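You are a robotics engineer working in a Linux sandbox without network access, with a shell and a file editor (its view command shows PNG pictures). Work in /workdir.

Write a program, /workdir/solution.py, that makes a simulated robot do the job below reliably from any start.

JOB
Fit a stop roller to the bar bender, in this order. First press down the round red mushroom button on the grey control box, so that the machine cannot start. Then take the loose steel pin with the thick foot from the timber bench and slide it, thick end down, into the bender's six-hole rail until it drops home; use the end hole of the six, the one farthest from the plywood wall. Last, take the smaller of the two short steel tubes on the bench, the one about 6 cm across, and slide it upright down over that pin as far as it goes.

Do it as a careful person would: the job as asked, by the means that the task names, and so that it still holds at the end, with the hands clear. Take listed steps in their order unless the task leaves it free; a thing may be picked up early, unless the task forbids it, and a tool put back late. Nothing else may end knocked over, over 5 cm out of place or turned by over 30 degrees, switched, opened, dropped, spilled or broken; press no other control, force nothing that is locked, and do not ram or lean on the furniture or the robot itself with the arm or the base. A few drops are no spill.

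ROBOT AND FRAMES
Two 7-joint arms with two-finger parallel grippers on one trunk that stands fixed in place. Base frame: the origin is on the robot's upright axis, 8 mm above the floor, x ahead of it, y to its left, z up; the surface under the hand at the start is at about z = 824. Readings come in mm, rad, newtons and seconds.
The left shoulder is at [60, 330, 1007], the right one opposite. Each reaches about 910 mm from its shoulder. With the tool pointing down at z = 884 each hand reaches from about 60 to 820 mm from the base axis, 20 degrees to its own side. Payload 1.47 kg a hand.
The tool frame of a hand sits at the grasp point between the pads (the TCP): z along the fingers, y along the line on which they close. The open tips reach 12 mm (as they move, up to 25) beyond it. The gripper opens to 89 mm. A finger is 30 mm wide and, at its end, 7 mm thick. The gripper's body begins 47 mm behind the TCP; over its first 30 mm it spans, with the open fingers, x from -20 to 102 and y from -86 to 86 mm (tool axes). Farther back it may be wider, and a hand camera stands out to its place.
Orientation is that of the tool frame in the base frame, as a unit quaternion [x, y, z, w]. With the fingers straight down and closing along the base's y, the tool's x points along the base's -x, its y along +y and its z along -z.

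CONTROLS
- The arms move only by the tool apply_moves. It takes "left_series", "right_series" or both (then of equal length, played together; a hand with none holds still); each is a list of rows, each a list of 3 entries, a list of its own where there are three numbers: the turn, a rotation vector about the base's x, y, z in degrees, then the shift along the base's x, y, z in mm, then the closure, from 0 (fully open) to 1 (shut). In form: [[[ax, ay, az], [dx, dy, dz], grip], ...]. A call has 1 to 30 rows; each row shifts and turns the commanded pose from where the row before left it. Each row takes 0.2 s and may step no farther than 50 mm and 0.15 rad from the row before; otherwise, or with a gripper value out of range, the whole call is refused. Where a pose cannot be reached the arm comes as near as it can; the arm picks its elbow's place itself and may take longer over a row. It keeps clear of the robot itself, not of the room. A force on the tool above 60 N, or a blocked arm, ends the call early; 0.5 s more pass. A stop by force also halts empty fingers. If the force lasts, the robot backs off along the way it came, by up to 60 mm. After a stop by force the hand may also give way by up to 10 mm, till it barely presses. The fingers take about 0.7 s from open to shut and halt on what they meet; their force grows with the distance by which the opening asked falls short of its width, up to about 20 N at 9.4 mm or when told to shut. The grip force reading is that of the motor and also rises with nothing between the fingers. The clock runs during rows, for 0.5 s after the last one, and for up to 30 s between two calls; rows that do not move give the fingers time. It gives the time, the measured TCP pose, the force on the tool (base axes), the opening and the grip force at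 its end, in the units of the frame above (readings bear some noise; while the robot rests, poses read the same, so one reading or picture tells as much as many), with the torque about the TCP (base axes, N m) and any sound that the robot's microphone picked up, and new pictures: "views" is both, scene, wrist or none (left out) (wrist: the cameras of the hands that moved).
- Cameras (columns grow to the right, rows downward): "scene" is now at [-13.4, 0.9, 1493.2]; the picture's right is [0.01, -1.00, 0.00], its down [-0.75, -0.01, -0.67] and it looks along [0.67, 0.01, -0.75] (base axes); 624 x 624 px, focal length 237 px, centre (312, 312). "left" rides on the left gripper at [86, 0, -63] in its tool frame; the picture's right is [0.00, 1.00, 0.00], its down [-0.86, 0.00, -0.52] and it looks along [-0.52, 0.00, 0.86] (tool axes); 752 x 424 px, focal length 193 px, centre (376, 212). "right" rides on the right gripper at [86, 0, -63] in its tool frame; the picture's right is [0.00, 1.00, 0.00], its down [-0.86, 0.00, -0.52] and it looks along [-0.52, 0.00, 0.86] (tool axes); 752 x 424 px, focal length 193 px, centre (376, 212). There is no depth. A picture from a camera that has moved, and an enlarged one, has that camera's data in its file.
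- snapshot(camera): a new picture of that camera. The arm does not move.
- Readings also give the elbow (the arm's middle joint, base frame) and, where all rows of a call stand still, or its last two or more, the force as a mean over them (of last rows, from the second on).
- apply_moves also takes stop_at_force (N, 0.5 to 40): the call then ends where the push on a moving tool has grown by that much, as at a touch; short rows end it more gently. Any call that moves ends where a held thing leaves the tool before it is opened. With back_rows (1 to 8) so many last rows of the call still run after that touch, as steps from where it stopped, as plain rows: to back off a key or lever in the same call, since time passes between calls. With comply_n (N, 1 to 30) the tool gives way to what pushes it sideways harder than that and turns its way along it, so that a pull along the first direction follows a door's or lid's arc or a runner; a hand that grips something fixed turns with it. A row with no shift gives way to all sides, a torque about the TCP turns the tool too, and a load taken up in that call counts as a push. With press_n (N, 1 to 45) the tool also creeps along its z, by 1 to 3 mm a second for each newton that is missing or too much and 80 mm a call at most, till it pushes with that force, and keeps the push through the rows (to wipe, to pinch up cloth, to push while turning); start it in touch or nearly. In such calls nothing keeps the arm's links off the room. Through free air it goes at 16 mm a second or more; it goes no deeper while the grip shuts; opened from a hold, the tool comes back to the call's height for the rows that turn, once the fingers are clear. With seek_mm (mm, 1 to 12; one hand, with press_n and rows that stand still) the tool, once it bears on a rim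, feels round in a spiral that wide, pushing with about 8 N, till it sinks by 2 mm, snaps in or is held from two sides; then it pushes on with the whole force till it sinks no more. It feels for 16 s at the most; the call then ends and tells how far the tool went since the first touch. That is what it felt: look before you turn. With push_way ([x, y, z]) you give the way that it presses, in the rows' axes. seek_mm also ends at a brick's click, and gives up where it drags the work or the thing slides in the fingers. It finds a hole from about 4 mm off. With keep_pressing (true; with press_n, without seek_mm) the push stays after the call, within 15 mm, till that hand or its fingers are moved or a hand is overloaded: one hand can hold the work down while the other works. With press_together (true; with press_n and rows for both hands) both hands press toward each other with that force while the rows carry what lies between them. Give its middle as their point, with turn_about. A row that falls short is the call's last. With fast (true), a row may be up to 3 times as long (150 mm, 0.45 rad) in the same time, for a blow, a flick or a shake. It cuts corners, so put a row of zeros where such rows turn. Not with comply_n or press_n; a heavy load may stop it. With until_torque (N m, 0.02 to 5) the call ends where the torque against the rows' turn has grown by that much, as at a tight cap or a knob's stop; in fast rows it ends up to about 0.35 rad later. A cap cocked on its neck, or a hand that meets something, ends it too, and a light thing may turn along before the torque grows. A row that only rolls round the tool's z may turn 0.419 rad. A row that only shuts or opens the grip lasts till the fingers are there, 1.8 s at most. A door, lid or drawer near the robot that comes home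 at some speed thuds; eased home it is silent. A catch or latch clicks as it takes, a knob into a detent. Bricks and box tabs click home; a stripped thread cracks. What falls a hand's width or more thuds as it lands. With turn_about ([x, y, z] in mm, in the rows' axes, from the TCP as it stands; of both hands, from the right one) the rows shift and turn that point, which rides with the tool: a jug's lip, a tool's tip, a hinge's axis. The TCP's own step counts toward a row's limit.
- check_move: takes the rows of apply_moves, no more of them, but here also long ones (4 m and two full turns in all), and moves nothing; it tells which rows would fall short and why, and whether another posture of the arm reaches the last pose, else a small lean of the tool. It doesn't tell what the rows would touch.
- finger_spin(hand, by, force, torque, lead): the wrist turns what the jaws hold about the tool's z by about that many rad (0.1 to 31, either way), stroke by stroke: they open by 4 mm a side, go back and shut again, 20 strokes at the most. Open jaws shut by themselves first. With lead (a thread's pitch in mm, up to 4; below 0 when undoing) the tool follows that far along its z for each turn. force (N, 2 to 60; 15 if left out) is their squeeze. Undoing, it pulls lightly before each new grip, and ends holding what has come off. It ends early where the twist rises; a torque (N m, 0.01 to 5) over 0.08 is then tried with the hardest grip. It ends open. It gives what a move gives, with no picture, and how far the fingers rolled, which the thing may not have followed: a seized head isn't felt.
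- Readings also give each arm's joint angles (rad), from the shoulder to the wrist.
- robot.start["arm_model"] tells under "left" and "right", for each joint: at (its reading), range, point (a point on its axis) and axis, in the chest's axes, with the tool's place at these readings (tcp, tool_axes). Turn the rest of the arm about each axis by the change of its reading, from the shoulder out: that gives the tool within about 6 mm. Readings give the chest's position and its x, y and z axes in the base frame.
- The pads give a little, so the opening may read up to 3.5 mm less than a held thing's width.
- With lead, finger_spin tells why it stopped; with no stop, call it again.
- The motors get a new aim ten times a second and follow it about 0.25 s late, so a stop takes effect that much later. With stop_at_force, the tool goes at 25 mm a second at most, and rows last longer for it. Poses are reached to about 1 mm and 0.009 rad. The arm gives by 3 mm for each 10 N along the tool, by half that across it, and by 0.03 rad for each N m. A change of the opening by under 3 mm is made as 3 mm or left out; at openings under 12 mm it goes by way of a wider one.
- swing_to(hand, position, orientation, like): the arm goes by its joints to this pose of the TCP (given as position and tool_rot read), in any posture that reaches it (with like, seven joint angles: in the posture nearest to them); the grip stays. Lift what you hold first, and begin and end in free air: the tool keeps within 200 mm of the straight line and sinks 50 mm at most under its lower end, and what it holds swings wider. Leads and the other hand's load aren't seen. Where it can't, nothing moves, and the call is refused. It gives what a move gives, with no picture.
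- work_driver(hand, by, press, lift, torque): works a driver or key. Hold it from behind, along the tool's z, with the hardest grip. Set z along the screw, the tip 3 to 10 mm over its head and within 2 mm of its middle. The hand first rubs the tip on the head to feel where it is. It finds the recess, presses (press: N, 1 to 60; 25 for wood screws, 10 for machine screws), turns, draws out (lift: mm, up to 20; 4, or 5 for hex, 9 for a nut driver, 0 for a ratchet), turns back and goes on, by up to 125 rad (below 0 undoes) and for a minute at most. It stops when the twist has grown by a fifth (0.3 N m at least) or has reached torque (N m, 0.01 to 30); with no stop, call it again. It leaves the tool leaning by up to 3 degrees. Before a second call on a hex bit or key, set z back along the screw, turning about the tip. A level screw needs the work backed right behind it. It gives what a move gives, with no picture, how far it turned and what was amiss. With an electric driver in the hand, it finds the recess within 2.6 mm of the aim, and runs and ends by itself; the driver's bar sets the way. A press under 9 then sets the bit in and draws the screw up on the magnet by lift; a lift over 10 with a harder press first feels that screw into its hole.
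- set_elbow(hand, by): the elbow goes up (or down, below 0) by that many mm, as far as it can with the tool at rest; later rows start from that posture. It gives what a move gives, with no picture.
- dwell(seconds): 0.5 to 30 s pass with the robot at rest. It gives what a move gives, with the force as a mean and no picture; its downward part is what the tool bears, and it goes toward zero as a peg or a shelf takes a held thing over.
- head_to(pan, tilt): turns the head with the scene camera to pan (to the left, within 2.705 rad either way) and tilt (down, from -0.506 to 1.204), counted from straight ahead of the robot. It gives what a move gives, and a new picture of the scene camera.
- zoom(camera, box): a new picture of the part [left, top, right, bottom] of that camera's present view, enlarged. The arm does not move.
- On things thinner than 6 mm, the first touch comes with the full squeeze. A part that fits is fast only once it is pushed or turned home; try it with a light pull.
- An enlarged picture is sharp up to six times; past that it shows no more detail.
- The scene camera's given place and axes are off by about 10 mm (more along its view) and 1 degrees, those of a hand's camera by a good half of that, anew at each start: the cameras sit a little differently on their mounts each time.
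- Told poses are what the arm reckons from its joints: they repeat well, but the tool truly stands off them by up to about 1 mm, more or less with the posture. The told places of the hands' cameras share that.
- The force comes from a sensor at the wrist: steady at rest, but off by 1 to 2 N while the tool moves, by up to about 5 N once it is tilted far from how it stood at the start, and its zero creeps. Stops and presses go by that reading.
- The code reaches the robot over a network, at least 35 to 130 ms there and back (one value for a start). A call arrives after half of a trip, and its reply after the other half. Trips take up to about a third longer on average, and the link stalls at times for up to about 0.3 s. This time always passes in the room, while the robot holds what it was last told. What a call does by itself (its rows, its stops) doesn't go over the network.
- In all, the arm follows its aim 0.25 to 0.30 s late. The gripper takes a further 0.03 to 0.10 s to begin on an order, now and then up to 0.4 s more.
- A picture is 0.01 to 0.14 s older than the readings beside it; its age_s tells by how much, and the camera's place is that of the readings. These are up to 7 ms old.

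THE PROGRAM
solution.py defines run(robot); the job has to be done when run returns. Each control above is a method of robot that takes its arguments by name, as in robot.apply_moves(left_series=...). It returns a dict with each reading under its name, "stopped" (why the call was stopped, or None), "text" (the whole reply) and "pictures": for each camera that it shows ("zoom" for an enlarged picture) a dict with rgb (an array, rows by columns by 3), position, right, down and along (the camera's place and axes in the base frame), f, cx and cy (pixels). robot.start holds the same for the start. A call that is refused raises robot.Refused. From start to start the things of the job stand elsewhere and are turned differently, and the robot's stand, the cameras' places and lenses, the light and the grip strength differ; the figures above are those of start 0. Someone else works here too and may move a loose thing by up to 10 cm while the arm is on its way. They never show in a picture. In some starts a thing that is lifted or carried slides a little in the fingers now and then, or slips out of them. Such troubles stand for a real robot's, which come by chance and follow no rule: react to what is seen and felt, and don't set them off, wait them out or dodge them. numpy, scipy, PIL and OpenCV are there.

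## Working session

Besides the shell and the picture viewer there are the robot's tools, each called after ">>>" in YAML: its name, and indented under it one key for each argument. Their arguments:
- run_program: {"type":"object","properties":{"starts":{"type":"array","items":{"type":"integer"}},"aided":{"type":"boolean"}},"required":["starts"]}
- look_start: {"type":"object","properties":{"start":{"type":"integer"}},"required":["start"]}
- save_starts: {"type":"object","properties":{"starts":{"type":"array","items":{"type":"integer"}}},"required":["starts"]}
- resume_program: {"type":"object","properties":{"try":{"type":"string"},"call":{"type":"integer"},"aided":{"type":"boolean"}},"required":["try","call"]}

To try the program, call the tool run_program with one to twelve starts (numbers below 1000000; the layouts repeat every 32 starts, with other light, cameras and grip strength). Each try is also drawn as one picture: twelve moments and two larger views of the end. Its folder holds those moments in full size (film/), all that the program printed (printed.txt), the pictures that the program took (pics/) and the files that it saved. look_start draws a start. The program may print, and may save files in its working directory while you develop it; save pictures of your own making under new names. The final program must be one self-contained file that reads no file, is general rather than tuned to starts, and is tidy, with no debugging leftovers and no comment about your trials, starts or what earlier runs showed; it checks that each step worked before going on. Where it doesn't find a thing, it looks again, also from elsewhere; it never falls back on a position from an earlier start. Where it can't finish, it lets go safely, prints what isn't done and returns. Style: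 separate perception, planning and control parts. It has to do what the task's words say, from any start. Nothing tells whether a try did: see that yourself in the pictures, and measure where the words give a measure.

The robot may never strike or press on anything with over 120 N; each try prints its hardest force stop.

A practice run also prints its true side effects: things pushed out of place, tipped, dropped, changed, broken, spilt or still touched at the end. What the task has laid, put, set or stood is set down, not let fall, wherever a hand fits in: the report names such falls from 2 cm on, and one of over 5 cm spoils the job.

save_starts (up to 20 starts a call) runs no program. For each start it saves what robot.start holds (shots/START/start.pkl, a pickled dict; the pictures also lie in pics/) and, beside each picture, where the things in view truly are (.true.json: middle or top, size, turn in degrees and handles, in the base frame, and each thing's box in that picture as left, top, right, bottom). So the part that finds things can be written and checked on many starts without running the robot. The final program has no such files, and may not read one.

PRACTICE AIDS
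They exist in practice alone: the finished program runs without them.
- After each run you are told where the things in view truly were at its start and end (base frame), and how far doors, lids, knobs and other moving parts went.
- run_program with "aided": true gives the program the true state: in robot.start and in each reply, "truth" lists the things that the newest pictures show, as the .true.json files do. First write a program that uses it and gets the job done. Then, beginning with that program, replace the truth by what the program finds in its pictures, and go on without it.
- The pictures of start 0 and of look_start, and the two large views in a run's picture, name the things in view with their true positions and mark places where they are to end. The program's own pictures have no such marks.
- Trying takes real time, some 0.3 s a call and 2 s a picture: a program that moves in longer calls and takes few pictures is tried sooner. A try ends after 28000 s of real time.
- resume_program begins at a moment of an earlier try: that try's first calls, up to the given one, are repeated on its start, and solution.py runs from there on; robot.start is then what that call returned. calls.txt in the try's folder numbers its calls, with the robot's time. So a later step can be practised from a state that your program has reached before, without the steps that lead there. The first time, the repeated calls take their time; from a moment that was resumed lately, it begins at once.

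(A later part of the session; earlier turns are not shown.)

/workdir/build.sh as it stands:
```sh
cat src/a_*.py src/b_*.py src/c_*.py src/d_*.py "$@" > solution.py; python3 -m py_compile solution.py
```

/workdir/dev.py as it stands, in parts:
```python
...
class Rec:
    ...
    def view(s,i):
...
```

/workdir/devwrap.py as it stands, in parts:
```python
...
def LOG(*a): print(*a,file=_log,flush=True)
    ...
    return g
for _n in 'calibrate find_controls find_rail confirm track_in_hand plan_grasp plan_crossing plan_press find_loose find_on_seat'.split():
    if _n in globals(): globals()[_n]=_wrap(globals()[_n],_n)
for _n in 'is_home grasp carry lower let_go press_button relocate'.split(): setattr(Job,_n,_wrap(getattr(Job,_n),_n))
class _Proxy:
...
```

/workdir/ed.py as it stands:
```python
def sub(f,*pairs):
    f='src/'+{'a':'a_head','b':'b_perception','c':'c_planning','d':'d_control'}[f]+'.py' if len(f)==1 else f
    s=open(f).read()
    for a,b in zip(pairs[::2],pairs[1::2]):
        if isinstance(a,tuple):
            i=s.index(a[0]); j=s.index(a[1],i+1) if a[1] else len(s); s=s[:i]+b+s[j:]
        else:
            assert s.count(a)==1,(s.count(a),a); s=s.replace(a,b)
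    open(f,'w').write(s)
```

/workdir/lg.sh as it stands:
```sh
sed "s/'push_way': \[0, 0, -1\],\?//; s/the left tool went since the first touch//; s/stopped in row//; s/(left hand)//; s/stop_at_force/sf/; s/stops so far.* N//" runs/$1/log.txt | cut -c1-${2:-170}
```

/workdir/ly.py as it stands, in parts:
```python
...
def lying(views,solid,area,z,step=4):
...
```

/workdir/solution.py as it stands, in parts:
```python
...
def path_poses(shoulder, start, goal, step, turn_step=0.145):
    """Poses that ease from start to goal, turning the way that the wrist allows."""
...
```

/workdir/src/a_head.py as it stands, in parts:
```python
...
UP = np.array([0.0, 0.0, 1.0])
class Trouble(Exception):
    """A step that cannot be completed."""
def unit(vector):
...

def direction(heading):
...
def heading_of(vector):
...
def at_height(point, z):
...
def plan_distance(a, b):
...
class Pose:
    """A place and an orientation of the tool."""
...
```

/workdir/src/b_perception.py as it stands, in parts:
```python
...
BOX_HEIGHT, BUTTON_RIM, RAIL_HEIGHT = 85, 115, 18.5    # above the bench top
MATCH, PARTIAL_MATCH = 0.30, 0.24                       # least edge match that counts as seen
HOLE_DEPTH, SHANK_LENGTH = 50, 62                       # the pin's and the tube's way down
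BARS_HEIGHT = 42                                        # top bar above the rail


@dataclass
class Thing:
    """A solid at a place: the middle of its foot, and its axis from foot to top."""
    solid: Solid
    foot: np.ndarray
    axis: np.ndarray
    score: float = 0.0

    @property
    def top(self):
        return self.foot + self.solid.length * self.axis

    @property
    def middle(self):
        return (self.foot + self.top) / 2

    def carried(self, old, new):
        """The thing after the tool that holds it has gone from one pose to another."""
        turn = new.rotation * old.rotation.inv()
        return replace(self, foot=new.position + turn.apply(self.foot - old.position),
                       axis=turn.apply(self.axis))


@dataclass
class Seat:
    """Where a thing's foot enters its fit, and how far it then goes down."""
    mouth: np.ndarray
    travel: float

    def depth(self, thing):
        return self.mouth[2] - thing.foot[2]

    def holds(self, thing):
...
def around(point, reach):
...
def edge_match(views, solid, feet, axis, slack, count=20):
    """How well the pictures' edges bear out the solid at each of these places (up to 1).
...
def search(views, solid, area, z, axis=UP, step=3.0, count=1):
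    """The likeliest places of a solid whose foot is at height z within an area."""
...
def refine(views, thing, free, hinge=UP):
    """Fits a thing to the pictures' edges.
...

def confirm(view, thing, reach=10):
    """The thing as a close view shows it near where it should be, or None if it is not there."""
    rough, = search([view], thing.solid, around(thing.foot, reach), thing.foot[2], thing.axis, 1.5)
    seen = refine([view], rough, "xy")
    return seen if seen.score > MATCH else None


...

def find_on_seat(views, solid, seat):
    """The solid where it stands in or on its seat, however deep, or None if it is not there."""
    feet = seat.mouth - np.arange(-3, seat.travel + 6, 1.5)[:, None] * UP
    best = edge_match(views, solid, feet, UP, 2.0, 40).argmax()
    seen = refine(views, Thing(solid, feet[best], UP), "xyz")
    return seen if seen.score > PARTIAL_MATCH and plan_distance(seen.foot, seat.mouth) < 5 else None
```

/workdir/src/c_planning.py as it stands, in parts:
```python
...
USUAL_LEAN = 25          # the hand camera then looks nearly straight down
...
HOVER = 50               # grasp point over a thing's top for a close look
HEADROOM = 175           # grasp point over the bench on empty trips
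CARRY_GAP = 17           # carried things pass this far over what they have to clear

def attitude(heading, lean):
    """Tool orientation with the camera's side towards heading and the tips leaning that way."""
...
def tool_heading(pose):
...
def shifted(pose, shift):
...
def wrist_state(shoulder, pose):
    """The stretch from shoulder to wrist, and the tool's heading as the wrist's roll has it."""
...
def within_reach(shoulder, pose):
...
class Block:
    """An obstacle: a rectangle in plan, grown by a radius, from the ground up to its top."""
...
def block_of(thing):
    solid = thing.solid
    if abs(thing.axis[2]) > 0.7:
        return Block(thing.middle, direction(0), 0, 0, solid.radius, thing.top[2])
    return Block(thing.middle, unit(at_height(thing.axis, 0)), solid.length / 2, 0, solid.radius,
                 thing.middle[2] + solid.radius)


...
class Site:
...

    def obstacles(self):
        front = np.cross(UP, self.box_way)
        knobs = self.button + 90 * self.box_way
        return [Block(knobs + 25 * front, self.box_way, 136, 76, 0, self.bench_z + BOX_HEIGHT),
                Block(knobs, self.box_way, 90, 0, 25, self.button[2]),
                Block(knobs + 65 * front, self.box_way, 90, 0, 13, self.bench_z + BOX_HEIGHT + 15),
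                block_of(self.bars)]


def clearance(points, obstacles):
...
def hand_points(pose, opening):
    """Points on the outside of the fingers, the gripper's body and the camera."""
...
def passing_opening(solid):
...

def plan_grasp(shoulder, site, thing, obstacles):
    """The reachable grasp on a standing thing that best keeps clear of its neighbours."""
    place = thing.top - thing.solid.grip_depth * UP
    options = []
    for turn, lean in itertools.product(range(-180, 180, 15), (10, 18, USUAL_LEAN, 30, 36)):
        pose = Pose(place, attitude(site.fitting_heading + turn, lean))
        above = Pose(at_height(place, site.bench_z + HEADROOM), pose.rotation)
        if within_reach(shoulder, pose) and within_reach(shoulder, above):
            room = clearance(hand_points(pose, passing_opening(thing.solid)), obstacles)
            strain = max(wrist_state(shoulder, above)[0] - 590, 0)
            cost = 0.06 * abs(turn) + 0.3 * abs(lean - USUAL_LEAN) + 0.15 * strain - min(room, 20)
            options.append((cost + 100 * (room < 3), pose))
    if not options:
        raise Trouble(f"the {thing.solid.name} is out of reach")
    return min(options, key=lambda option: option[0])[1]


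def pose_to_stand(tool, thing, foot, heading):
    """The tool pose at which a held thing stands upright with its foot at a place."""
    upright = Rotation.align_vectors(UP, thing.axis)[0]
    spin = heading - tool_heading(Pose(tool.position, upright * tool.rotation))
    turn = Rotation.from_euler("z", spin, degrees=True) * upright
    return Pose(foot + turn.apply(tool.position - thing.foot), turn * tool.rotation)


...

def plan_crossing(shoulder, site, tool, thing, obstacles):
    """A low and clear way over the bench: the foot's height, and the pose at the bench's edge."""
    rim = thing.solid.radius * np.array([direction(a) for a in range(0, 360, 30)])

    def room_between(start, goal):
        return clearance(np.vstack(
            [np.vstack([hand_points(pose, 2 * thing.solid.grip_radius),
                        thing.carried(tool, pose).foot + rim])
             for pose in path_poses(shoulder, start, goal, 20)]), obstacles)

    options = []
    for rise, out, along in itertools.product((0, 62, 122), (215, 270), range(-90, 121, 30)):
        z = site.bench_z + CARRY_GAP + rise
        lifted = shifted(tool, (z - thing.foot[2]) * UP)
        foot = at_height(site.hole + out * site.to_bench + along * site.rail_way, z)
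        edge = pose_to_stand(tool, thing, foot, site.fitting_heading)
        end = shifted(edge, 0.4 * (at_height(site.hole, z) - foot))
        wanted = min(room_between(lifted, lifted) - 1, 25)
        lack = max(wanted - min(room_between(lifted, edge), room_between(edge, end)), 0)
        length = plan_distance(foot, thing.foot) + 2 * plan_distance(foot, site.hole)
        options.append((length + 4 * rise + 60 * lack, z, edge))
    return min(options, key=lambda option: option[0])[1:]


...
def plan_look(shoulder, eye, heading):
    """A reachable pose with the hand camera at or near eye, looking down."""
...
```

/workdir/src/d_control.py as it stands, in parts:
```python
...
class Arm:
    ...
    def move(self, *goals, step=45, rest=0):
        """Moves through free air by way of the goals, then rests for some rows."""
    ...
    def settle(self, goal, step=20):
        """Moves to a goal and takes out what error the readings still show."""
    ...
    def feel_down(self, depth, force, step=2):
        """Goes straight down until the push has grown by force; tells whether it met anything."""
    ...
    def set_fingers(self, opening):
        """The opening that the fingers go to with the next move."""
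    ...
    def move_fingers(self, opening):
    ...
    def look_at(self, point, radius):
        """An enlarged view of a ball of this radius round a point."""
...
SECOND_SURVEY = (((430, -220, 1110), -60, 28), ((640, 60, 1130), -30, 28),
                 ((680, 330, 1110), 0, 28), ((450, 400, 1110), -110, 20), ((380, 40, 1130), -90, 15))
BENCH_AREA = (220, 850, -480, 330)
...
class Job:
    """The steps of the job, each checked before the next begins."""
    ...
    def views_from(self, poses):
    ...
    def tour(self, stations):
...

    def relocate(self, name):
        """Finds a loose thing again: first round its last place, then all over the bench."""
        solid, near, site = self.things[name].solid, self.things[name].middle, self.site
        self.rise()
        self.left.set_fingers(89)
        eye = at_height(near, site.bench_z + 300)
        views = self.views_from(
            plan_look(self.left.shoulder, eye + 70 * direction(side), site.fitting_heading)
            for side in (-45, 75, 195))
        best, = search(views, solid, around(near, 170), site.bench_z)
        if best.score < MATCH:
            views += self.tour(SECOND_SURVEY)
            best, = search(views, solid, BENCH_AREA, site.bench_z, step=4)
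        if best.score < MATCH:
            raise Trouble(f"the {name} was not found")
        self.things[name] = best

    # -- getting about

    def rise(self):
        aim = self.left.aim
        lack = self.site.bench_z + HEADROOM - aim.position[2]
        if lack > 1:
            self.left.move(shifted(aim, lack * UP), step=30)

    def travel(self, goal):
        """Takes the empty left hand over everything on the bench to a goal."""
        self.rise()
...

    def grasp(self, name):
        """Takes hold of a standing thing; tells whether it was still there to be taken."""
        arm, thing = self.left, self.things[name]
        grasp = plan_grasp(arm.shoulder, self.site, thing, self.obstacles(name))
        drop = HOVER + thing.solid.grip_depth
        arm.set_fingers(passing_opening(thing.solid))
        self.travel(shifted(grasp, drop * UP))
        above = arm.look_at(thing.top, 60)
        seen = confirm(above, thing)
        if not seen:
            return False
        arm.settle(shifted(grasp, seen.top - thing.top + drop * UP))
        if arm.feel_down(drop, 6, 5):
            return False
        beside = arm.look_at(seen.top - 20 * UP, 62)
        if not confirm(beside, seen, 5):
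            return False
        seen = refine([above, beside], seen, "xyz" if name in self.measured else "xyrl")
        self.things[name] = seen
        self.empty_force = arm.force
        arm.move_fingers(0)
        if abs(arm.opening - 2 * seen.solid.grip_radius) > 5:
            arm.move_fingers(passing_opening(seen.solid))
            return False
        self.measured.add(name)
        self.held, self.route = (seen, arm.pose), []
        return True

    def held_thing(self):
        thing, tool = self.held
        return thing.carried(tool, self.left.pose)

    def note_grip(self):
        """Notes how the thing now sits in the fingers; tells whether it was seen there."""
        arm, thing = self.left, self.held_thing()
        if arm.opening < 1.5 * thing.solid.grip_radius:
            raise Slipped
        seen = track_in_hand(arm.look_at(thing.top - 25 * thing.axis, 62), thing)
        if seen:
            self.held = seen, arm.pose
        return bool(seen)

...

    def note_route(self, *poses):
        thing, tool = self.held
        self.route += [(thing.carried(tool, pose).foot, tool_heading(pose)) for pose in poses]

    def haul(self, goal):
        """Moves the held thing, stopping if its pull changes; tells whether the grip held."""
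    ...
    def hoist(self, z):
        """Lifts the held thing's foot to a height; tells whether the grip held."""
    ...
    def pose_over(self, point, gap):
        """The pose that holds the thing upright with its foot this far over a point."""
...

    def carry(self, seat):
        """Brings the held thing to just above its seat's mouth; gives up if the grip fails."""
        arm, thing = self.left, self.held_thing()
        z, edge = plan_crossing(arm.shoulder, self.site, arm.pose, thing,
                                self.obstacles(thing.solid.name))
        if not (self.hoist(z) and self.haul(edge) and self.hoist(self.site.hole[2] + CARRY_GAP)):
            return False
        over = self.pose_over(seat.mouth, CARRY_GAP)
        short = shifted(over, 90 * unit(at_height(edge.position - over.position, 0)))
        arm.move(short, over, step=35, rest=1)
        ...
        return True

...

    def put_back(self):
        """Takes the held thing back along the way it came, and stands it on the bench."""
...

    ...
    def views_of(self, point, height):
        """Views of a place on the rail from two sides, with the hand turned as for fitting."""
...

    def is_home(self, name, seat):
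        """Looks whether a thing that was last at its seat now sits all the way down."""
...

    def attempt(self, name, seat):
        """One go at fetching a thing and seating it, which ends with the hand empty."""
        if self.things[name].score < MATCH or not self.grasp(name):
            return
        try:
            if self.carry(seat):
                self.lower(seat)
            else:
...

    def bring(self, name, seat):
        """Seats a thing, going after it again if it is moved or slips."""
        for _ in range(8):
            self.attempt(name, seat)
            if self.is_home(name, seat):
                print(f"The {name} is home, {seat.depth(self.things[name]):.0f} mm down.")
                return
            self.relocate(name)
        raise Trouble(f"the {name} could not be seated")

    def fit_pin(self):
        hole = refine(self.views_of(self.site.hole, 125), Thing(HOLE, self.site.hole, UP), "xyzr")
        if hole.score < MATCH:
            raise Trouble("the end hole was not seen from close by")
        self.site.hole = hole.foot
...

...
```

View /workdir/m.png

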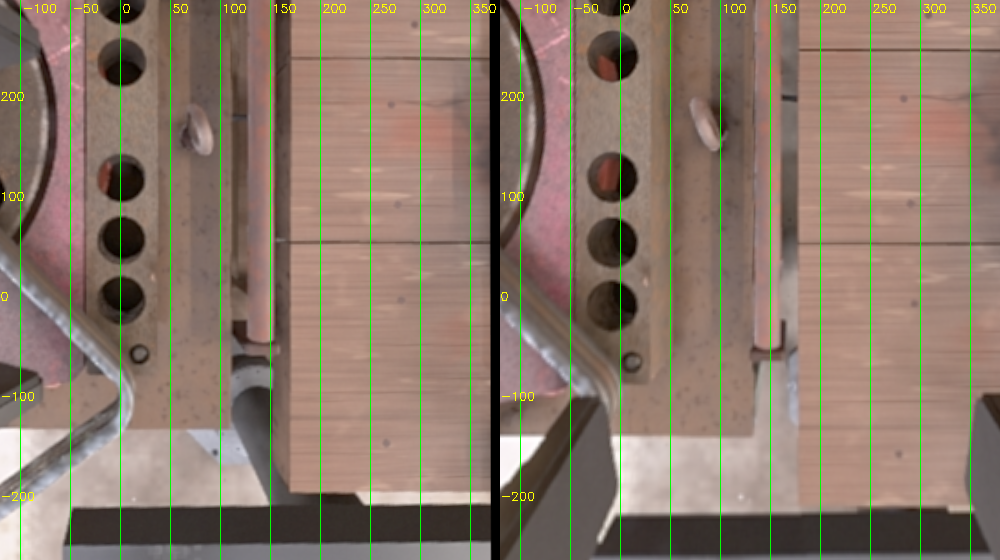

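```bash
cd /workdir && python3 - <<'E'
from ed import sub
sub('b',
'''    def carried(self''','''    @property
    def stands(self):
        return self.axis[2] > 0.7

    def carried(self''',
('def confirm(','def find_on_seat'),
'''def find_standing(views, solid, area, levels, plausible):
    """The solid where it stands upright on one of the levels within an area, or None."""
    found = [thing for z in levels for thing in search(views, solid, area, z, count=2)
             if plausible(thing) and thing.score > STRONG_MATCH]
    return max(found, key=lambda thing: thing.score, default=None)


def find_lying(views, solid, area, z, plausible):
    """The solid where it lies on its side at one level within an area, or None."""
    rough = [thing for heading in range(0, 180 if solid.bore else 360, 12)
             for thing in search(views, solid, area, z + solid.radius, direction(heading), 4, 3)
             if plausible(thing)]
    rough.sort(key=lambda thing: -thing.score)
    found = [refine(views, thing, "xya") for thing in rough[:6]]
    return max((thing for thing in found if thing.score > STRONG_MATCH + 0.06 * bool(solid.bore)),
               key=lambda thing: thing.score, default=None)


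def confirm(view, thing, reach, least):
    """The thing as a close view shows it near where it should be, or None if it is not there."""
    rough, = search([view], thing.solid, around(thing.foot, reach), thing.foot[2], thing.axis, 1.5)
    seen = refine([view], rough, "xy")
    return seen if seen.score > least and plan_distance(seen.foot, thing.foot) < reach + 2 else None


def track_in_hand(view, thing, widest_swing):
    """A held thing after it may have slid or swung in the fingers, or None if it is not seen."""
    tool, hinge = view.tool, view.tool.rotation.apply([0, 1, 0])

    def best_with(swing):
        turn = Rotation.from_rotvec(np.radians(swing) * hinge)
        trial = thing.carried(tool, Pose(tool.position, turn * tool.rotation))
        feet = np.array([trial.foot + a * np.cross(hinge, trial.axis) + b * trial.axis
                         for a in range(-12, 13, 2) for b in range(-34, 13, 2)])
        scores = edge_match([view], thing.solid, feet, trial.axis, 2.0, 40)
        return Thing(thing.solid, feet[scores.argmax()], trial.axis, scores.max())

    slid = refine([view], best_with(0), "xyz")
    swung = max(map(best_with, range(-widest_swing, widest_swing + 1, 3)),
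                key=lambda option: option.score)
    swung = refine([view], swung, "xyza", hinge)
    swing = np.degrees(np.arccos(min(swung.axis @ thing.axis, 1)))
    seen = swung if swing > 0.8 and swung.score > slid.score + 0.01 + 0.001 * swing else slid
    return seen if seen.score > PARTIAL_MATCH else None


''',
"MATCH, PARTIAL_MATCH = 0.30, 0.24                       # least edge match that counts as seen\n","",
"# top bar above the rail\n","# top bar above the rail\nPARTIAL_MATCH, MATCH, STRONG_MATCH = 0.23, 0.30, 0.34   # least edge match that counts as seen\n")
sub('c',
"    if abs(thing.axis[2]) > 0.7:","    if thing.stands:",
'''    def obstacles(self):
''','''    @property
    def levels(self):
        """The heights of the bench, of the channel between bench and rail, and of the rail."""
        return self.bench_z, self.bench_z - CHANNEL_DEPTH, self.hole[2]

    def on_bench(self, thing):
        return (thing.middle - self.hole) @ self.to_bench > 165

    def level_under(self, thing):
        bench, channel, rail = self.levels
        if self.on_bench(thing):
            return bench
        return channel if (thing.middle - self.hole) @ self.to_bench > 40 else rail

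    def channel_sides(self):
        """The rail and the feed roller."""
        middle = self.hole + 200 * self.rail_way
        return [Block(middle, self.rail_way, 275, 37, 0, self.hole[2]),
                Block(middle + 147 * self.to_bench, self.rail_way, 245, 0, 14, self.bench_z + 12)]

    def obstacles(self):
        """The control box with its knobs, and the bent bars."""
''',
"CARRY_GAP = 17 ","CHANNEL_DEPTH = 48       # the bender's deck beside the rail, under the bench top\nCARRY_GAP = 17 ",
('def plan_grasp(','def pose_to_stand'),
'''def possible_grasps(site, thing):
    """Grasps near a thing's top end: how awkward, the pose, and the thing as it is taken.

    A lying thing is taken so that the hand can pitch it upright. Either end of a tube will do
    for its top; a pin swings most of the way by its weight, so it is taken from either side.
    """
    if thing.stands:
        place = thing.top - thing.solid.grip_depth * UP
        return [(0.06 * abs(turn) + 0.3 * abs(lean - USUAL_LEAN),
                 Pose(place, attitude(site.fitting_heading + turn, lean)), thing)
                for turn in range(-180, 180, 15) for lean in (10, 18, USUAL_LEAN, 30, 36)]
    other_way = ((replace(thing, foot=thing.top, axis=-thing.axis), 0, -25) if thing.solid.bore
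                 else (thing, 180, 30))
    return [(0, Pose(at_height(taken.top - 25 * taken.axis, site.bench_z + 32),
                     attitude(heading_of(taken.axis) + turn, lean)), taken)
            for taken, turn, lean in ((thing, 0, -25), other_way)]


def plan_grasp(shoulder, site, thing, obstacles):
    """The reachable grasp that best keeps clear of the neighbours, and the thing as it is taken."""
    options = []
    for awkward, pose, taken in possible_grasps(site, thing):
        above = Pose(at_height(pose.position, site.bench_z + HEADROOM), pose.rotation)
        if within_reach(shoulder, pose) and within_reach(shoulder, above):
            room = clearance(hand_points(pose, passing_opening(thing.solid)), obstacles)
            strain = max(wrist_state(shoulder, above)[0] - 590, 0)
            options.append((awkward + 0.15 * strain - min(room, 20) + 100 * (room < 3), pose, taken))
    if not options:
        raise Trouble(f"the {thing.solid.name} is out of reach")
    return min(options, key=lambda option: option[0])[1:]


''',
'''def plan_crossing(shoulder, site, tool, thing, obstacles):
    """A low and clear way over the bench: the foot's height, and the pose at the bench's edge."""''',
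'''def plan_crossing(shoulder, site, tool, thing, obstacles, margin):
    """A low and clear way to within a margin of the bench's edge: foot height and end pose."""''',
"itertools.product((0, 62, 122), (215, 270), range(-90, 121, 30)):","itertools.product((0, 62, 122), (178, 233), range(-90, 121, 30)):",
"site.hole + out * site.to_bench + along","site.hole + (out + margin) * site.to_bench + along")
sub('d',
('    def relocate(self','    # -- getting about'),
'''    def relocate(self, name):
        """Finds a loose thing again: first round its last place, then all over the bench."""
        last, site = self.things[name], self.site
        self.rise()
        self.left.set_fingers(89)
        eye = at_height(last.middle, site.bench_z + 300)
        views = self.views_from(
            plan_look(self.left.shoulder, eye + 70 * direction(side), site.fitting_heading)
            for side in (-45, 75, 195))
        found = (self.find_loose(name, views, around(eye, 190))
                 or self.find_loose(name, views + self.tour(SECOND_SURVEY), BENCH_AREA))
        if not found:
            raise Trouble(f"the {name} was not found")
        return found

    def find_loose(self, name, views, area):
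        solid, site = self.things[name].solid, self.site

        def plausible(thing):
            borne = (abs(thing.foot[2] - site.level_under(thing)) < 1 if thing.stands
                     else site.on_bench(thing))
            return borne and clearance(thing.middle[None], self.obstacles(name)) > 10

        return (find_standing(views, solid, area, site.levels, plausible)
                or find_lying(views, solid, area, site.bench_z, plausible))

''',
('    def grasp(self','    def held_thing'),
'''    def grasp(self, name):
        """Takes hold of a thing; tells whether it was still there to be taken."""
        arm = self.left
        grasp, thing = plan_grasp(arm.shoulder, self.site, self.things[name],
                                  self.obstacles(name) + self.site.channel_sides())
        drop = HOVER + thing.solid.grip_depth
        arm.set_fingers(passing_opening(thing.solid))
        self.travel(shifted(grasp, drop * UP))
        above = arm.look_at(thing.top, 60)
        seen = confirm(above, thing, 10, MATCH)
        if not seen:
            return False
        arm.settle(shifted(grasp, seen.top - thing.top + drop * UP))
        if arm.feel_down(drop, 6, 5):
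            return False
        beside = arm.look_at(seen.top - 20 * seen.axis, 62)
        if not confirm(beside, seen, 4, PARTIAL_MATCH):
            return False
        seen = refine([above, beside], seen, "xyz" if name in self.measured else "xyrl")
        self.things[name] = seen
        self.empty_force = arm.force
        arm.move_fingers(0)
        if abs(arm.opening - 2 * seen.solid.grip_radius) > 5:
            arm.move_fingers(passing_opening(seen.solid))
            return False
        self.measured.add(name)
        self.held, self.route = (seen, arm.pose), []
        return True

''',
('    def note_grip','    def note_route'),
'''    def note_grip(self, widest_swing=36):
        """Looks how the thing now sits in the fingers."""
        arm, thing = self.left, self.held_thing()
        if arm.opening < 1.5 * thing.solid.grip_radius:
            raise Slipped
        seen = track_in_hand(arm.look_at(thing.top - 25 * thing.axis, 62), thing, widest_swing)
        if seen:
            self.held = seen, arm.pose

    def grip_is_sound(self):
        """Whether the thing hangs free, upright and deep in the fingers."""
        self.note_grip()
        arm, thing = self.left, self.held_thing()
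        slide = thing.solid.grip_depth - (thing.top - arm.pose.position) @ thing.axis
        borne = (self.empty_force - arm.force)[2]
        return slide < 10 and thing.axis[2] > 0.995 and borne > 0.55 * thing.solid.weight

''',
('    def carry(self','    def put_back'),
'''    def way_to_edge(self, margin):
        arm, thing = self.left, self.held_thing()
        return plan_crossing(arm.shoulder, self.site, arm.pose, thing,
                             self.obstacles(thing.solid.name), margin)

    def carry(self, seat):
        """Brings the held thing to just above its seat's mouth; gives up if the grip fails."""
        arm = self.left
        if self.site.on_bench(self.held_thing()):
            z, edge = self.way_to_edge(37)
            sound = self.hoist(z) and self.haul(edge) and self.hoist(self.site.hole[2] + CARRY_GAP)
        else:
            sound = self.hoist(seat.mouth[2] + CARRY_GAP)
        if sound:
            over = self.pose_over(seat.mouth, CARRY_GAP)
            short = shifted(over, 0.42 * at_height(arm.aim.position - over.position, 0))
            arm.move(short, over, step=35, rest=1)
            self.note_route(short, over)
        return sound

    def stand_up(self):
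        """Stands a thing that was taken lying on a free spot of the bench."""
        arm, thing = self.left, self.held_thing()
        arm.move(shifted(arm.aim, (thing.solid.length - 20) * (UP - 0.3 * thing.axis)), step=8, rest=2)
        self.note_grip(90)
        z, spot = self.way_to_edge(100)
        self.hoist(z + 15)
        arm.move(shifted(spot, 10 * UP), step=20, rest=2)
        self.note_grip()
        self.set_down()

    def set_down(self):
        """Stands the held thing on what lies under it."""
        arm, thing = self.left, self.held_thing()
        if thing.axis[2] < 0.999:
            arm.move(pose_to_stand(arm.pose, thing, thing.foot + UP, tool_heading(arm.pose)), step=8)
        arm.feel_down(max(thing.foot[2] - self.site.level_under(thing), 0) + 8, 4)

''',
'''        if self.things[name].score < MATCH or not self.grasp(name):
            return
        try:
            if self.carry(seat):
''','''        if not self.grasp(name):
            return
        try:
            if not self.things[name].stands:
                print(f"The {name} lies on its side; standing it up.")
                self.stand_up()
            elif self.carry(seat):
''',
('    def is_home(self','    def attempt'),
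'''    def look_at_seat(self, name, seat):
        """The thing as it sits in or on its seat, if that is where it was left, or None."""
        thing = self.things[name]
        if plan_distance(thing.foot, seat.mouth) > 40:
            return None
        views = self.views_of(at_height(seat.mouth, thing.top[2]), HOVER + 5)
        return find_on_seat(views, thing.solid, seat)

''',
('    def bring(self','    def fit_pin'),
'''    def bring(self, name, seat):
        """Seats a thing, going after it again if it is moved or slips."""
        if self.things[name].score < STRONG_MATCH:
            self.things[name] = self.relocate(name)
        for _ in range(14):
            self.attempt(name, seat)
            seated = self.look_at_seat(name, seat)
            self.things[name] = seated or self.relocate(name)
            if seat.holds(seated):
                print(f"The {name} is home, {seat.depth(seated):.0f} mm down.")
                return
        raise Trouble(f"the {name} could not be seated")

''')
sub('devwrap.py',"'is_home grasp","'stand_up grasp","plan_press find_loose find_on_seat","plan_press find_standing find_lying find_on_seat")
E
cat > exp5.py <<'E'

# sabotage: lay the thing down / drop it in the channel / on the rail on the first carry
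_carry=Job.carry; _done=set()
def carry(self,seat):
    arm,t=self.left,self.held_thing(); n=t.solid.name
    if n in _done: return _carry(self,seat)
    _done.add(n)
    rng=np.random.default_rng(int(abs(t.foot[0]*1000+t.foot[1]*77)))
    mode=MODES[rng.integers(len(MODES))]; print('SABOTAGE',n,mode); LOG('  SABOTAGE',n,mode)
    if mode=='lay':
        p=at_height(self.site.hole+rng.uniform(290,340)*self.site.to_bench+rng.uniform(-40,10)*self.site.rail_way,self.site.bench_z)
        o=self.things['tube'].foot
        if n=='pin' and plan_distance(p,o)<160: p=o+160*unit(p-o)
        h=rng.uniform(-170,120)
        arm.move(shifted(arm.aim,80*UP),Pose(at_height(p,arm.aim.position[2]+80),attitude(h,25)),step=20)
        if n=='tube': arm.move(Pose(p+60*UP,attitude(h,-38)),step=15); arm.feel_down(25,3)
        else:
            arm.move(Pose(p+100*UP,attitude(h,25)),step=15); arm.feel_down(15,3)
            e=p-24*direction(h); s=arm.aim
            R=lambda a: Rotation.from_rotvec(np.radians(a)*direction(h+90))
            arm.move(*[Pose(e+R(a).apply(s.position-e),R(a)*s.rotation) for a in (15,30,45,55)],step=15)
        arm.move_fingers(89); arm.move(shifted(arm.aim,30*UP))
        raise Slipped
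    z,edge=self.way_to_edge(37); self.hoist(z); self.haul(edge); self.hoist(self.site.hole[2]+CARRY_GAP)
    out={'channel':85,'rail':15,'seat':0}[mode]
    if mode=='seat':
        arm.move(self.pose_over(seat.mouth+90*self.site.to_bench,17),self.pose_over(seat.mouth,17),rest=2)
    else: arm.move(self.pose_over(self.site.hole+out*self.site.to_bench+(178 if mode=='rail' else 20)*self.site.rail_way,17),rest=2)
    arm.move_fingers(89); raise Slipped
Job.carry=carry
MODES=['lay']
E
sh build.sh devwrap.py exp5.py
```

```text
(no output)
```

>>> run_program:
  starts: [45,43,73]
  aided: true

```text
start 45: the program ran to its end; ended at 371 s after 179 calls; force stops 0; side effects: bush tipped; picture: runs/024_start45/film.png
truly, at the start (base frame, mm): emergency stop middle [764.0, -254.0, 941.0], slid to 0.0 (shut 0.0, open 8.0); spare stop pin middle [551.0, -59.0, 891.0], turned 69.0 degrees; first pin rail hole top [522.0, 376.0, 799.0], turned 6.0 degrees; small roller bush middle [426.0, -100.0, 861.0], turned 138.0 degrees
truly, at the end (base frame, mm): emergency stop middle [764.0, -254.0, 933.0], slid to 8.0 (shut 0.0, open 8.0); spare stop pin middle [522.0, 375.0, 859.0], turned -115.0 degrees; first pin rail hole top [522.0, 376.0, 799.0], turned 6.0 degrees; small roller bush middle [523.0, 375.0, 887.0], turned 155.0 degrees
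truly, parts that move: emergency stop slides from 0 (shut) to 8 (open) mm: 0 at the start, 0 to 8 on the way, 8 at the end; mains isolator turns from 0 (shut) to 90 (open) degrees: 0 at the start, 0 to 0 on the way, 0 at the end; return key slides from 0 (shut) to 5 (open) mm: -0 at the start, -0 to -0 on the way, -0 at the end; bend angle dial turns from 0 (shut) to 100 (open) degrees: 50 at the start, 50 to 50 on the way, 50 at the end; large open stirrup leg turns from 0 (shut) to 50 (open) degrees: 0 at the start, 0 to 0 on the way, 0 at the end; large open stirrup leg turns from 0 (shut) to 50 (open) degrees: 0 at the start, 0 to 0 on the way, 0 at the end; rusty large open stirrup leg turns from 0 (shut) to 50 (open) degrees: 0 at the start, 0 to 0 on the way, 0 at the end; large open stirrup leg turns from 0 (shut) to 50 (open) degrees: -0 at the start, -0 to -0 on the way, -0 at the end
SABOTAGE pin lay
The pin slipped out of the fingers; looking for it.
The pin lies on its side; standing it up.
The pin is home, 50 mm down.
SABOTAGE tube lay
The tube slipped out of the fingers; looking for it.
The tube lies on its side; standing it up.
The tube is home, 62 mm down.

start 43: the program ran to its end; ended at 437 s after 201 calls; force stops 0; side effects: bush tipped; picture: runs/024_start43/film.png
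truly, at the start (base frame, mm): emergency stop middle [749.0, -254.0, 936.0], slid to 0.0 (shut 0.0, open 8.0); spare stop pin middle [659.0, 147.0, 886.0], turned -108.0 degrees; first pin rail hole top [541.0, 388.0, 794.0], turned 3.0 degrees; small roller bush middle [621.0, 32.0, 855.0], turned 35.0 degrees
truly, at the end (base frame, mm): emergency stop middle [749.0, -254.0, 928.0], slid to 8.0 (shut 0.0, open 8.0); spare stop pin middle [541.0, 389.0, 854.0], turned 53.0 degrees; first pin rail hole top [541.0, 388.0, 794.0], turned 3.0 degrees; small roller bush middle [541.0, 389.0, 881.0], turned -107.0 degrees
truly, parts that move: emergency stop slides from 0 (shut) to 8 (open) mm: 0 at the start, 0 to 8 on the way, 8 at the end; mains isolator turns from 0 (shut) to 90 (open) degrees: 0 at the start, 0 to 0 on the way, 0 at the end; return key slides from 0 (shut) to 5 (open) mm: -0 at the start, -0 to -0 on the way, -0 at the end; bend angle dial turns from 0 (shut) to 100 (open) degrees: 50 at the start, 50 to 50 on the way, 50 at the end; large open stirrup leg turns from 0 (shut) to 50 (open) degrees: 0 at the start, 0 to 0 on the way, 0 at the end; large open stirrup leg turns from 0 (shut) to 50 (open) degrees: 0 at the start, 0 to 0 on the way, 0 at the end; rusty large open stirrup leg turns from 0 (shut) to 50 (open) degrees: 0 at the start, 0 to 0 on the way, 0 at the end; large open stirrup leg turns from 0 (shut) to 50 (open) degrees: -0 at the start, -0 to -0 on the way, -0 at the end
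SABOTAGE pin lay
The pin slipped out of the fingers; looking for it.
The pin lies on its side; standing it up.
The pin is home, 50 mm down.
SABOTAGE tube lay
The tube slipped out of the fingers; looking for it.
The tube lies on its side; standing it up.
The tube is home, 63 mm down.

start 73: the program ran to its end; ended at 307 s after 156 calls; force stops 0; side effects: none; picture: runs/024_start73/film.png
truly, at the start (base frame, mm): emergency stop middle [734.0, -283.0, 939.0], slid to 0.0 (shut 0.0, open 8.0); spare stop pin middle [589.0, 5.0, 889.0], turned 88.0 degrees; first pin rail hole top [485.0, 345.0, 797.0], turned 7.0 degrees; small roller bush middle [437.0, -60.0, 857.0], turned -5.0 degrees
truly, at the end (base frame, mm): emergency stop middle [734.0, -283.0, 931.0], slid to 8.0 (shut 0.0, open 8.0); spare stop pin middle [484.0, 344.0, 857.0], turned 64.0 degrees; first pin rail hole top [485.0, 345.0, 797.0], turned 7.0 degrees; small roller bush middle [485.0, 344.0, 883.0], turned 5.0 degrees; large open stirrup leg middle [331.0, 507.0, 889.0], turned to 0.0 degrees (shut 0.0, open 50.0); large open stirrup leg middle [331.0, 507.0, 877.0], turned to 0.0 degrees (shut 0.0, open 50.0); thin feed roller middle [700.0, 223.0, 826.0], turned to 0.0 degrees (shut 0.0, open 360.0)
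truly, parts that move: emergency stop slides from 0 (shut) to 8 (open) mm: 0 at the start, 0 to 8 on the way, 8 at the end; mains isolator turns from 0 (shut) to 90 (open) degrees: 0 at the start, 0 to 0 on the way, 0 at the end; bend angle dial turns from 0 (shut) to 100 (open) degrees: 50 at the start, 50 to 50 on the way, 50 at the end; return key slides from 0 (shut) to 5 (open) mm: -0 at the start, -0 to -0 on the way, -0 at the end; large open stirrup leg turns from 0 (shut) to 50 (open) degrees: -0 at the start, -0 to -0 on the way, -0 at the end; large open stirrup leg turns from 0 (shut) to 50 (open) degrees: -0 at the start, -0 to -0 on the way, 0 at the end; rusty large open stirrup leg turns from 0 (shut) to 50 (open) degrees: 0 at the start, 0 to 0 on the way, 0 at the end; large open stirrup leg turns from 0 (shut) to 50 (open) degrees: -0 at the start, -0 to -0 on the way, -0 at the end
SABOTAGE pin lay
The pin slipped out of the fingers; looking for it.
The pin is home, 50 mm down.
SABOTAGE tube lay
The tube slipped out of the fingers; looking for it.
The tube lies on its side; standing it up.
The tube is home, 62 mm down.
```

```bash
cd /workdir && for s in 43 45; do echo == $s; sh lg.sh 024_start$s 150 | awk '/find_standing/{p=1} p{print} /stand_up/{p=0} /carry/{p=0}' | grep -v "let_go\|grasp True" | sed 's/track_in_hand/trk/; s/top\[[^]]*\]//; s/\.0,/,/g; s/\.0\]/]/g; s/ \+/ /g' | grep "find_\|trk\|plan_\|stand_up\|reach\|False\|None\|t[1-9][0-9]" | grep -v "trk.*ax\[ *-\?[01] *-\?[01] 100" | uniq -f1 | head -48; done
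```

```text
== 43
 = find_standing None
 = find_lying <pin foot[486.2 121.5 848.9] ax[61 79 0] D47.8 s0.55>
 = plan_grasp <pose [544.7 196.6 857. ] h-128 l30> <pin foot[486.2 121.5 848.9] ax[61 79 0] D47.8 s0.55>
50 zoom pin[524, 169, 850]t90 bush[621, 32, 855]t0
57 zoom pin[506, 144, 949]t90 bush[621, 32, 855]t0
 = trk <pin foot[468.9 96.6 948.8] ax[61 79 0] D47.8 s0.49>
 = plan_crossing 842.0 <pose [472.6 100.8 937.2] h-42 l-60>
59 zoom pin[506, 144, 949]t90 bush[621, 32, 855]t0
 = trk <pin foot[468.9 96.5 948.7] ax[61 79 0] D47.8 s0.50>
60 147.1 l [482.2, 115.9, 949.5] F [0.8, 0.5, -14] w 39.7 left hand out of reach, approached as far as the arm can: row 22 (row 22: joint 1 at its 
61 zoom pin[484, 113, 914]t18 bush[621, 32, 855]t0
 = trk <pin foot[492.6 97.4 856.2] ax[-16 27 95] D47.8 s0.52>
62 149.3 l [481.9, 116.6, 949.2] F [0.7, -0.1, -14.1] w 39.7 left hand out of reach, approached as far as the arm can: row 1 (row 1: joint 1 at its e
 = stand_up None
 = find_standing <pin foot[493.8 95.7 825. ] ax[ 0 0 100] D47.8 s0.38>
 = plan_grasp <pose [493.8 95.7 920.2] h-42 l25> <pin foot[493.8 95.7 825. ] ax[ 0 0 100] D47.8 s0.38>
 = plan_crossing 842.0 <pose [522.4 172.4 937.5] h-42 l25>
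 = find_standing None
 = find_lying <tube foot[557.2 48.9 856.1] ax[-71 70 0] D62.2 s0.51>
 = plan_grasp <pose [539.3 66.4 857. ] h-44 l-25> <tube foot[514.7 90.5 856.1] ax[ 71 -70 0] D62.2 s0.51>
122 zoom pin[540, 389, 854]t0 bush[535, 68, 857]t90
 = confirm None
 = grasp False
125 zoom pin[540, 389, 854]t0 bush[535, 68, 857]t90
 = find_standing None
 = find_lying <tube foot[556.8 49.1 856.1] ax[-70 72 0] D62.2 s0.47>
 = plan_grasp <pose [532.9 73.8 857. ] h134 l-25> <tube foot[556.8 49.1 856.1] ax[-70 72 0] D62.2 s0.47>
132 zoom pin[540, 389, 854]t0 bush[535, 68, 857]t90
 = confirm None
 = grasp False
136 zoom pin[540, 389, 854]t0 bush[535, 68, 857]t90
 = find_standing None
 = find_lying <tube foot[555.6 47.2 856.1] ax[-70 71 0] D62.2 s0.49>
 = plan_grasp <pose [531.5 71.8 857. ] h134 l-25> <tube foot[555.6 47.2 856.1] ax[-70 71 0] D62.2 s0.49>
143 zoom pin[540, 389, 854]t0 bush[535, 68, 857]t90
 = confirm None
 = grasp False
147 zoom pin[540, 389, 854]t0 bush[535, 68, 857]t90
 = find_standing None
 = find_lying <tube foot[513.9 46.7 856.1] ax[70 71 0] D62.2 s0.48>
 = plan_grasp <pose [538.2 71.2 857. ] h45 l-25> <tube foot[513.9 46.7 856.1] ax[70 71 0] D62.2 s0.48>
153 zoom pin[540, 389, 854]t0 bush[535, 68, 857]t90
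159 zoom pin[540, 389, 854]t0 bush[527, 59, 896]t90
 = trk <tube foot[506.4 38.6 895.5] ax[70 71 0] D62.2 s0.54>
 = plan_crossing 842.0 <pose [525.1 110.4 875.5] h-42 l65>
161 zoom pin[540, 389, 854]t0 bush[527, 59, 896]t90
 = trk <tube foot[506.2 38.7 895.4] ax[70 71 0] D62.2 s0.53>
163 zoom pin[540, 389, 854]t0 bush[526, 110, 883]t179
== 45
 = find_standing None
 = find_lying <pin foot[523.2 24.5 855.5] ax[ -4 100 0] D48.0 s0.49>
 = plan_grasp <pose [519.3 119. 863.5] h-88 l30> <pin foot[523.2 24.5 855.5] ax[ -4 100 0] D48.0 s0.49>
51 zoom pin[521, 85, 855]t90 bush[426, -100, 861]t0
57 zoom pin[522, 54, 954]t89 bush[426, -100, 861]t0
 = trk <pin foot[523.2 -5.9 955.2] ax[ -4 100 1] D48.0 s0.39>
 = plan_crossing 848.5 <pose [524.8 91.8 943.9] h-40 l-60>
59 zoom pin[522, 54, 954]t89 bush[426, -100, 861]t0
 = trk <pin foot[523.3 -6. 955.4] ax[ -4 100 1] D48.0 s0.37>
60 148.7 l [523.4, 90.6, 957.1] F [-0.7, -0.8, -13.8] w 39.6 left hand out of reach, approached as far as the arm can: row 18 (row 18: the arm is str
61 zoom pin[524, 89, 921]t16 bush[426, -100, 861]t0
 = trk <pin foot[534.4 77.8 864.1] ax[-17 20 96] D48.0 s0.43>
62 150.1 l [523.5, 90.9, 956.4] F [-0.3, -0.3, -14.2] w 39.6 left hand out of reach, approached as far as the arm can: row 1 (row 1: the arm is stret
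 = stand_up None
 = find_standing <pin foot[538.2 74.3 831.5] ax[ 0 0 100] D48.0 s0.43>
 = plan_grasp <pose [538.2 74.3 926.2] h-40 l25> <pin foot[538.2 74.3 831.5] ax[ 0 0 100] D48.0 s0.43>
 = plan_crossing 848.5 <pose [543. 161.5 943.1] h-40 l25>
 = find_standing <tube foot[ 442.6 -149.3 831.5] ax[ 0 0 100] D65.4 s0.54>
 = plan_grasp <pose [ 442.6 -149.3 871.9] h-40 l25> <tube foot[ 442.6 -149.3 831.5] ax[ 0 0 100] D65.4 s0.54>
122 257.2 l [561.3, 50.9, 995] F [-0.4, -0.7, 0.1] w 83.7 left hand out of reach, approached as far as the arm can: row 2 (row 2: the arm is stretc
124 zoom pin[522, 375, 859]t0 bush[547, 50, 864]t90
 = find_standing None
 = find_lying <tube foot[517.6 37.9 865.1] ax[93 38 0] D67.1 s0.63>
 = plan_grasp <pose [540.8 47.4 863.5] h-158 l-25> <tube foot[573.3 60.7 865.1] ax[-93 -38 0] D67.1 s0.63>
131 zoom pin[522, 375, 859]t0 bush[547, 50, 864]t90
138 zoom pin[522, 375, 859]t0 bush[558, 55, 904]t90
 = trk <tube foot[585.6 65.8 904.3] ax[-93 -38 0] D67.1 s0.48>
 = plan_crossing 848.5 <pose [579.7 101.5 883.7] h-40 l65>
140 zoom pin[522, 375, 859]t0 bush[558, 55, 904]t90
 = trk <tube foot[585.6 65.8 904.3] ax[-93 -38 0] D67.1 s0.49>
143 zoom pin[522, 375, 859]t0 bush[579, 102, 887]t180
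 = stand_up None
 = find_standing <tube foot[577.5 100.5 831.5] ax[ 0 0 100] D67.1 s0.60>
 = plan_grasp <pose [577.5 100.5 872.7] h-40 l25> <tube foot[577.5 100.5 831.5] ax[ 0 0 100] D67.1 s0.60>
155 zoom pin[522, 375, 859]t0 bush[579, 101, 861]t180
 = plan_crossing 848.5 <pose [572.9 164.9 890. ] h-40 l25>
161 zoom pin[522, 375, 859]t0 bush[579, 101, 878]t180
163 zoom pin[522, 375, 859]t0 bush[572, 165, 878]t180
165 zoom pin[522, 375, 859]t0 bush[572, 165, 895]t180
```

```bash
cd /workdir && python3 - <<'E'
from ed import sub
sub('b',('def find_lying(','def confirm('),
'''def find_lying(views, last, area, z, plausible):
    """A thing where it lies on its side at one level within an area, or None.

    From above, a short part looks much the same lengthwise and crosswise, so the way that it
    was last taken to lie counts a little less.
    """
    solid = last.solid
    rough = [thing for heading in range(0, 180 if solid.bore else 360, 12)
             for thing in search(views, solid, area, z + solid.radius, direction(heading), 4, 3)
             if plausible(thing)]
    rough.sort(key=lambda thing: -thing.score)
    found = [refine(views, thing, "xya") for thing in rough[:10]]
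    return max((thing for thing in found if thing.score > LYING_MATCH), default=None,
               key=lambda thing: thing.score - 0.08 * abs(thing.axis @ last.axis))


''',
"PARTIAL_MATCH, MATCH, STRONG_MATCH = 0.23, 0.30, 0.34   # least edge match that counts as seen\n",
"""
# The least edge match that counts as seen: partly hidden, close by, from afar, lying.
PARTIAL_MATCH, CLOSE_MATCH, FAR_MATCH, LYING_MATCH = 0.23, 0.30, 0.34, 0.39
""")
sub('c',('def possible_grasps','def plan_grasp'),
'''def possible_grasps(site, thing):
    """Grasps near a thing's top end: how awkward, the pose, and the thing as it is taken.

    A lying thing is taken so that the hand can pitch it upright; either end of a tube will do
    for its top.
    """
    if thing.stands:
        place = thing.top - thing.solid.grip_depth * UP
        return [(0.06 * abs(turn) + 0.3 * abs(lean - USUAL_LEAN),
                 Pose(place, attitude(site.fitting_heading + turn, lean)), thing)
                for turn in range(-180, 180, 15) for lean in (10, 18, USUAL_LEAN, 30, 36)]
    ways = [(0, thing, 0, -25)]
    if thing.solid.bore:
        ways += [(0, replace(thing, foot=thing.top, axis=-thing.axis), 0, -25)]
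    else:
        ways += [(5, thing, 0, -10), (10, thing, 180, 55)]
    return [(awkward, Pose(at_height(taken.top - 25 * taken.axis, site.bench_z + 32),
                           attitude(heading_of(taken.axis) + turn, lean)), taken)
            for awkward, taken, turn, lean in ways]


''',
'''    points += [(x, y, -47) for x in (45, 75, 105) for y in (0, 25)]
''','''    points += [(x, y, -47) for x in (45, 75, 105) for y in (0, 25)]
    points += [(x, y, z) for x in (-60, 60) for y in (0, 50) for z in (-150, -200, -250)]
''',
"the gripper's body and the camera.","the gripper's body, the camera and the wrist.",
('def plan_crossing','def plan_press'),
'''def plan_crossing(shoulder, site, tool, thing, obstacles, margin, turns):
    """A low and clear way to within a margin of the bench's edge: foot height and end pose.

    The thing ends upright, with the hand at one of the turns from its heading for fitting.
    """
    rim = thing.solid.radius * np.array([direction(a) for a in range(0, 360, 30)])

    def room_between(start, goal):
        return clearance(np.vstack(
            [np.vstack([hand_points(pose, 2 * thing.solid.grip_radius),
                        thing.carried(tool, pose).foot + rim])
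             for pose in path_poses(shoulder, start, goal, 20)]), obstacles)

    options = []
    for rise, out, along, turn in itertools.product((0, 62, 122), (margin, margin + 55),
                                                    range(-90, 121, 30), turns):
        z = site.bench_z + CARRY_GAP + rise
        lifted = shifted(tool, (z - thing.foot[2]) * UP)
        foot = at_height(site.hole + (BENCH_EDGE + out) * site.to_bench + along * site.rail_way, z)
        edge = pose_to_stand(tool, thing, foot, site.fitting_heading + turn)
        end = shifted(edge, 0.4 * (at_height(site.hole, z) - foot))
        wanted = min(room_between(lifted, lifted) - 1, 25)
        lack = max(wanted - min(room_between(lifted, edge), room_between(edge, end)), 0)
        strain = max(wrist_state(shoulder, edge)[0] - 610, 0)
        length = plan_distance(foot, thing.foot) + 2 * plan_distance(foot, site.hole)
        options.append((length + 4 * rise + 60 * lack + 20 * strain + abs(turn), z, edge))
    return min(options, key=lambda option: option[0])[1:]


''',
"CHANNEL_DEPTH = 48 ","BENCH_EDGE = 178         # from the rail's middle\nCHANNEL_DEPTH = 48 ",
"@ self.to_bench > 165","@ self.to_bench > BENCH_EDGE - 13")
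sub('d',"find_lying(views, solid, area","find_lying(views, last, area",
"find_standing(views, solid, area","find_standing(views, last.solid, area",
"solid, site = self.things[name].solid, self.site","last, site = self.things[name], self.site",
"def way_to_edge(self, margin):","def way_to_edge(self, margin, turns=(0,)):",
"solid.name), margin)","solid.name), margin, turns)",
"self.way_to_edge(100)","self.way_to_edge(100, (0, -45, 45, -90, 90))")
E
sed -i 's/STRONG_MATCH/FAR_MATCH/g; s/\([ ,]\)MATCH/\1CLOSE_MATCH/g' src/*.py; sed -i "s/MODES=\['lay'\]/MODES=['lay','channel','rail','seat','channel']/" exp5.py; sh build.sh devwrap.py exp5.py; grep -n "MATCH" solution.py | cut -c1-110
```

```text
97:PARTIAL_MATCH, CLOSE_MATCH, FAR_MATCH, LYING_MATCH = 0.23, 0.30, 0.34, 0.39
451:             if plausible(thing) and thing.score > FAR_MATCH]
467:    return max((thing for thing in found if thing.score > LYING_MATCH), default=None,
496:    return seen if seen.score > PARTIAL_MATCH else None
504:    return seen if seen.score > PARTIAL_MATCH and plan_distance(seen.foot, seat.mouth) < 5 else None
1028:        seen = confirm(above, thing, 10, CLOSE_MATCH)
1035:        if not confirm(beside, seen, 4, PARTIAL_MATCH):
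1223:        if self.things[name].score < FAR_MATCH:
1236:        if hole.score < CLOSE_MATCH:
```

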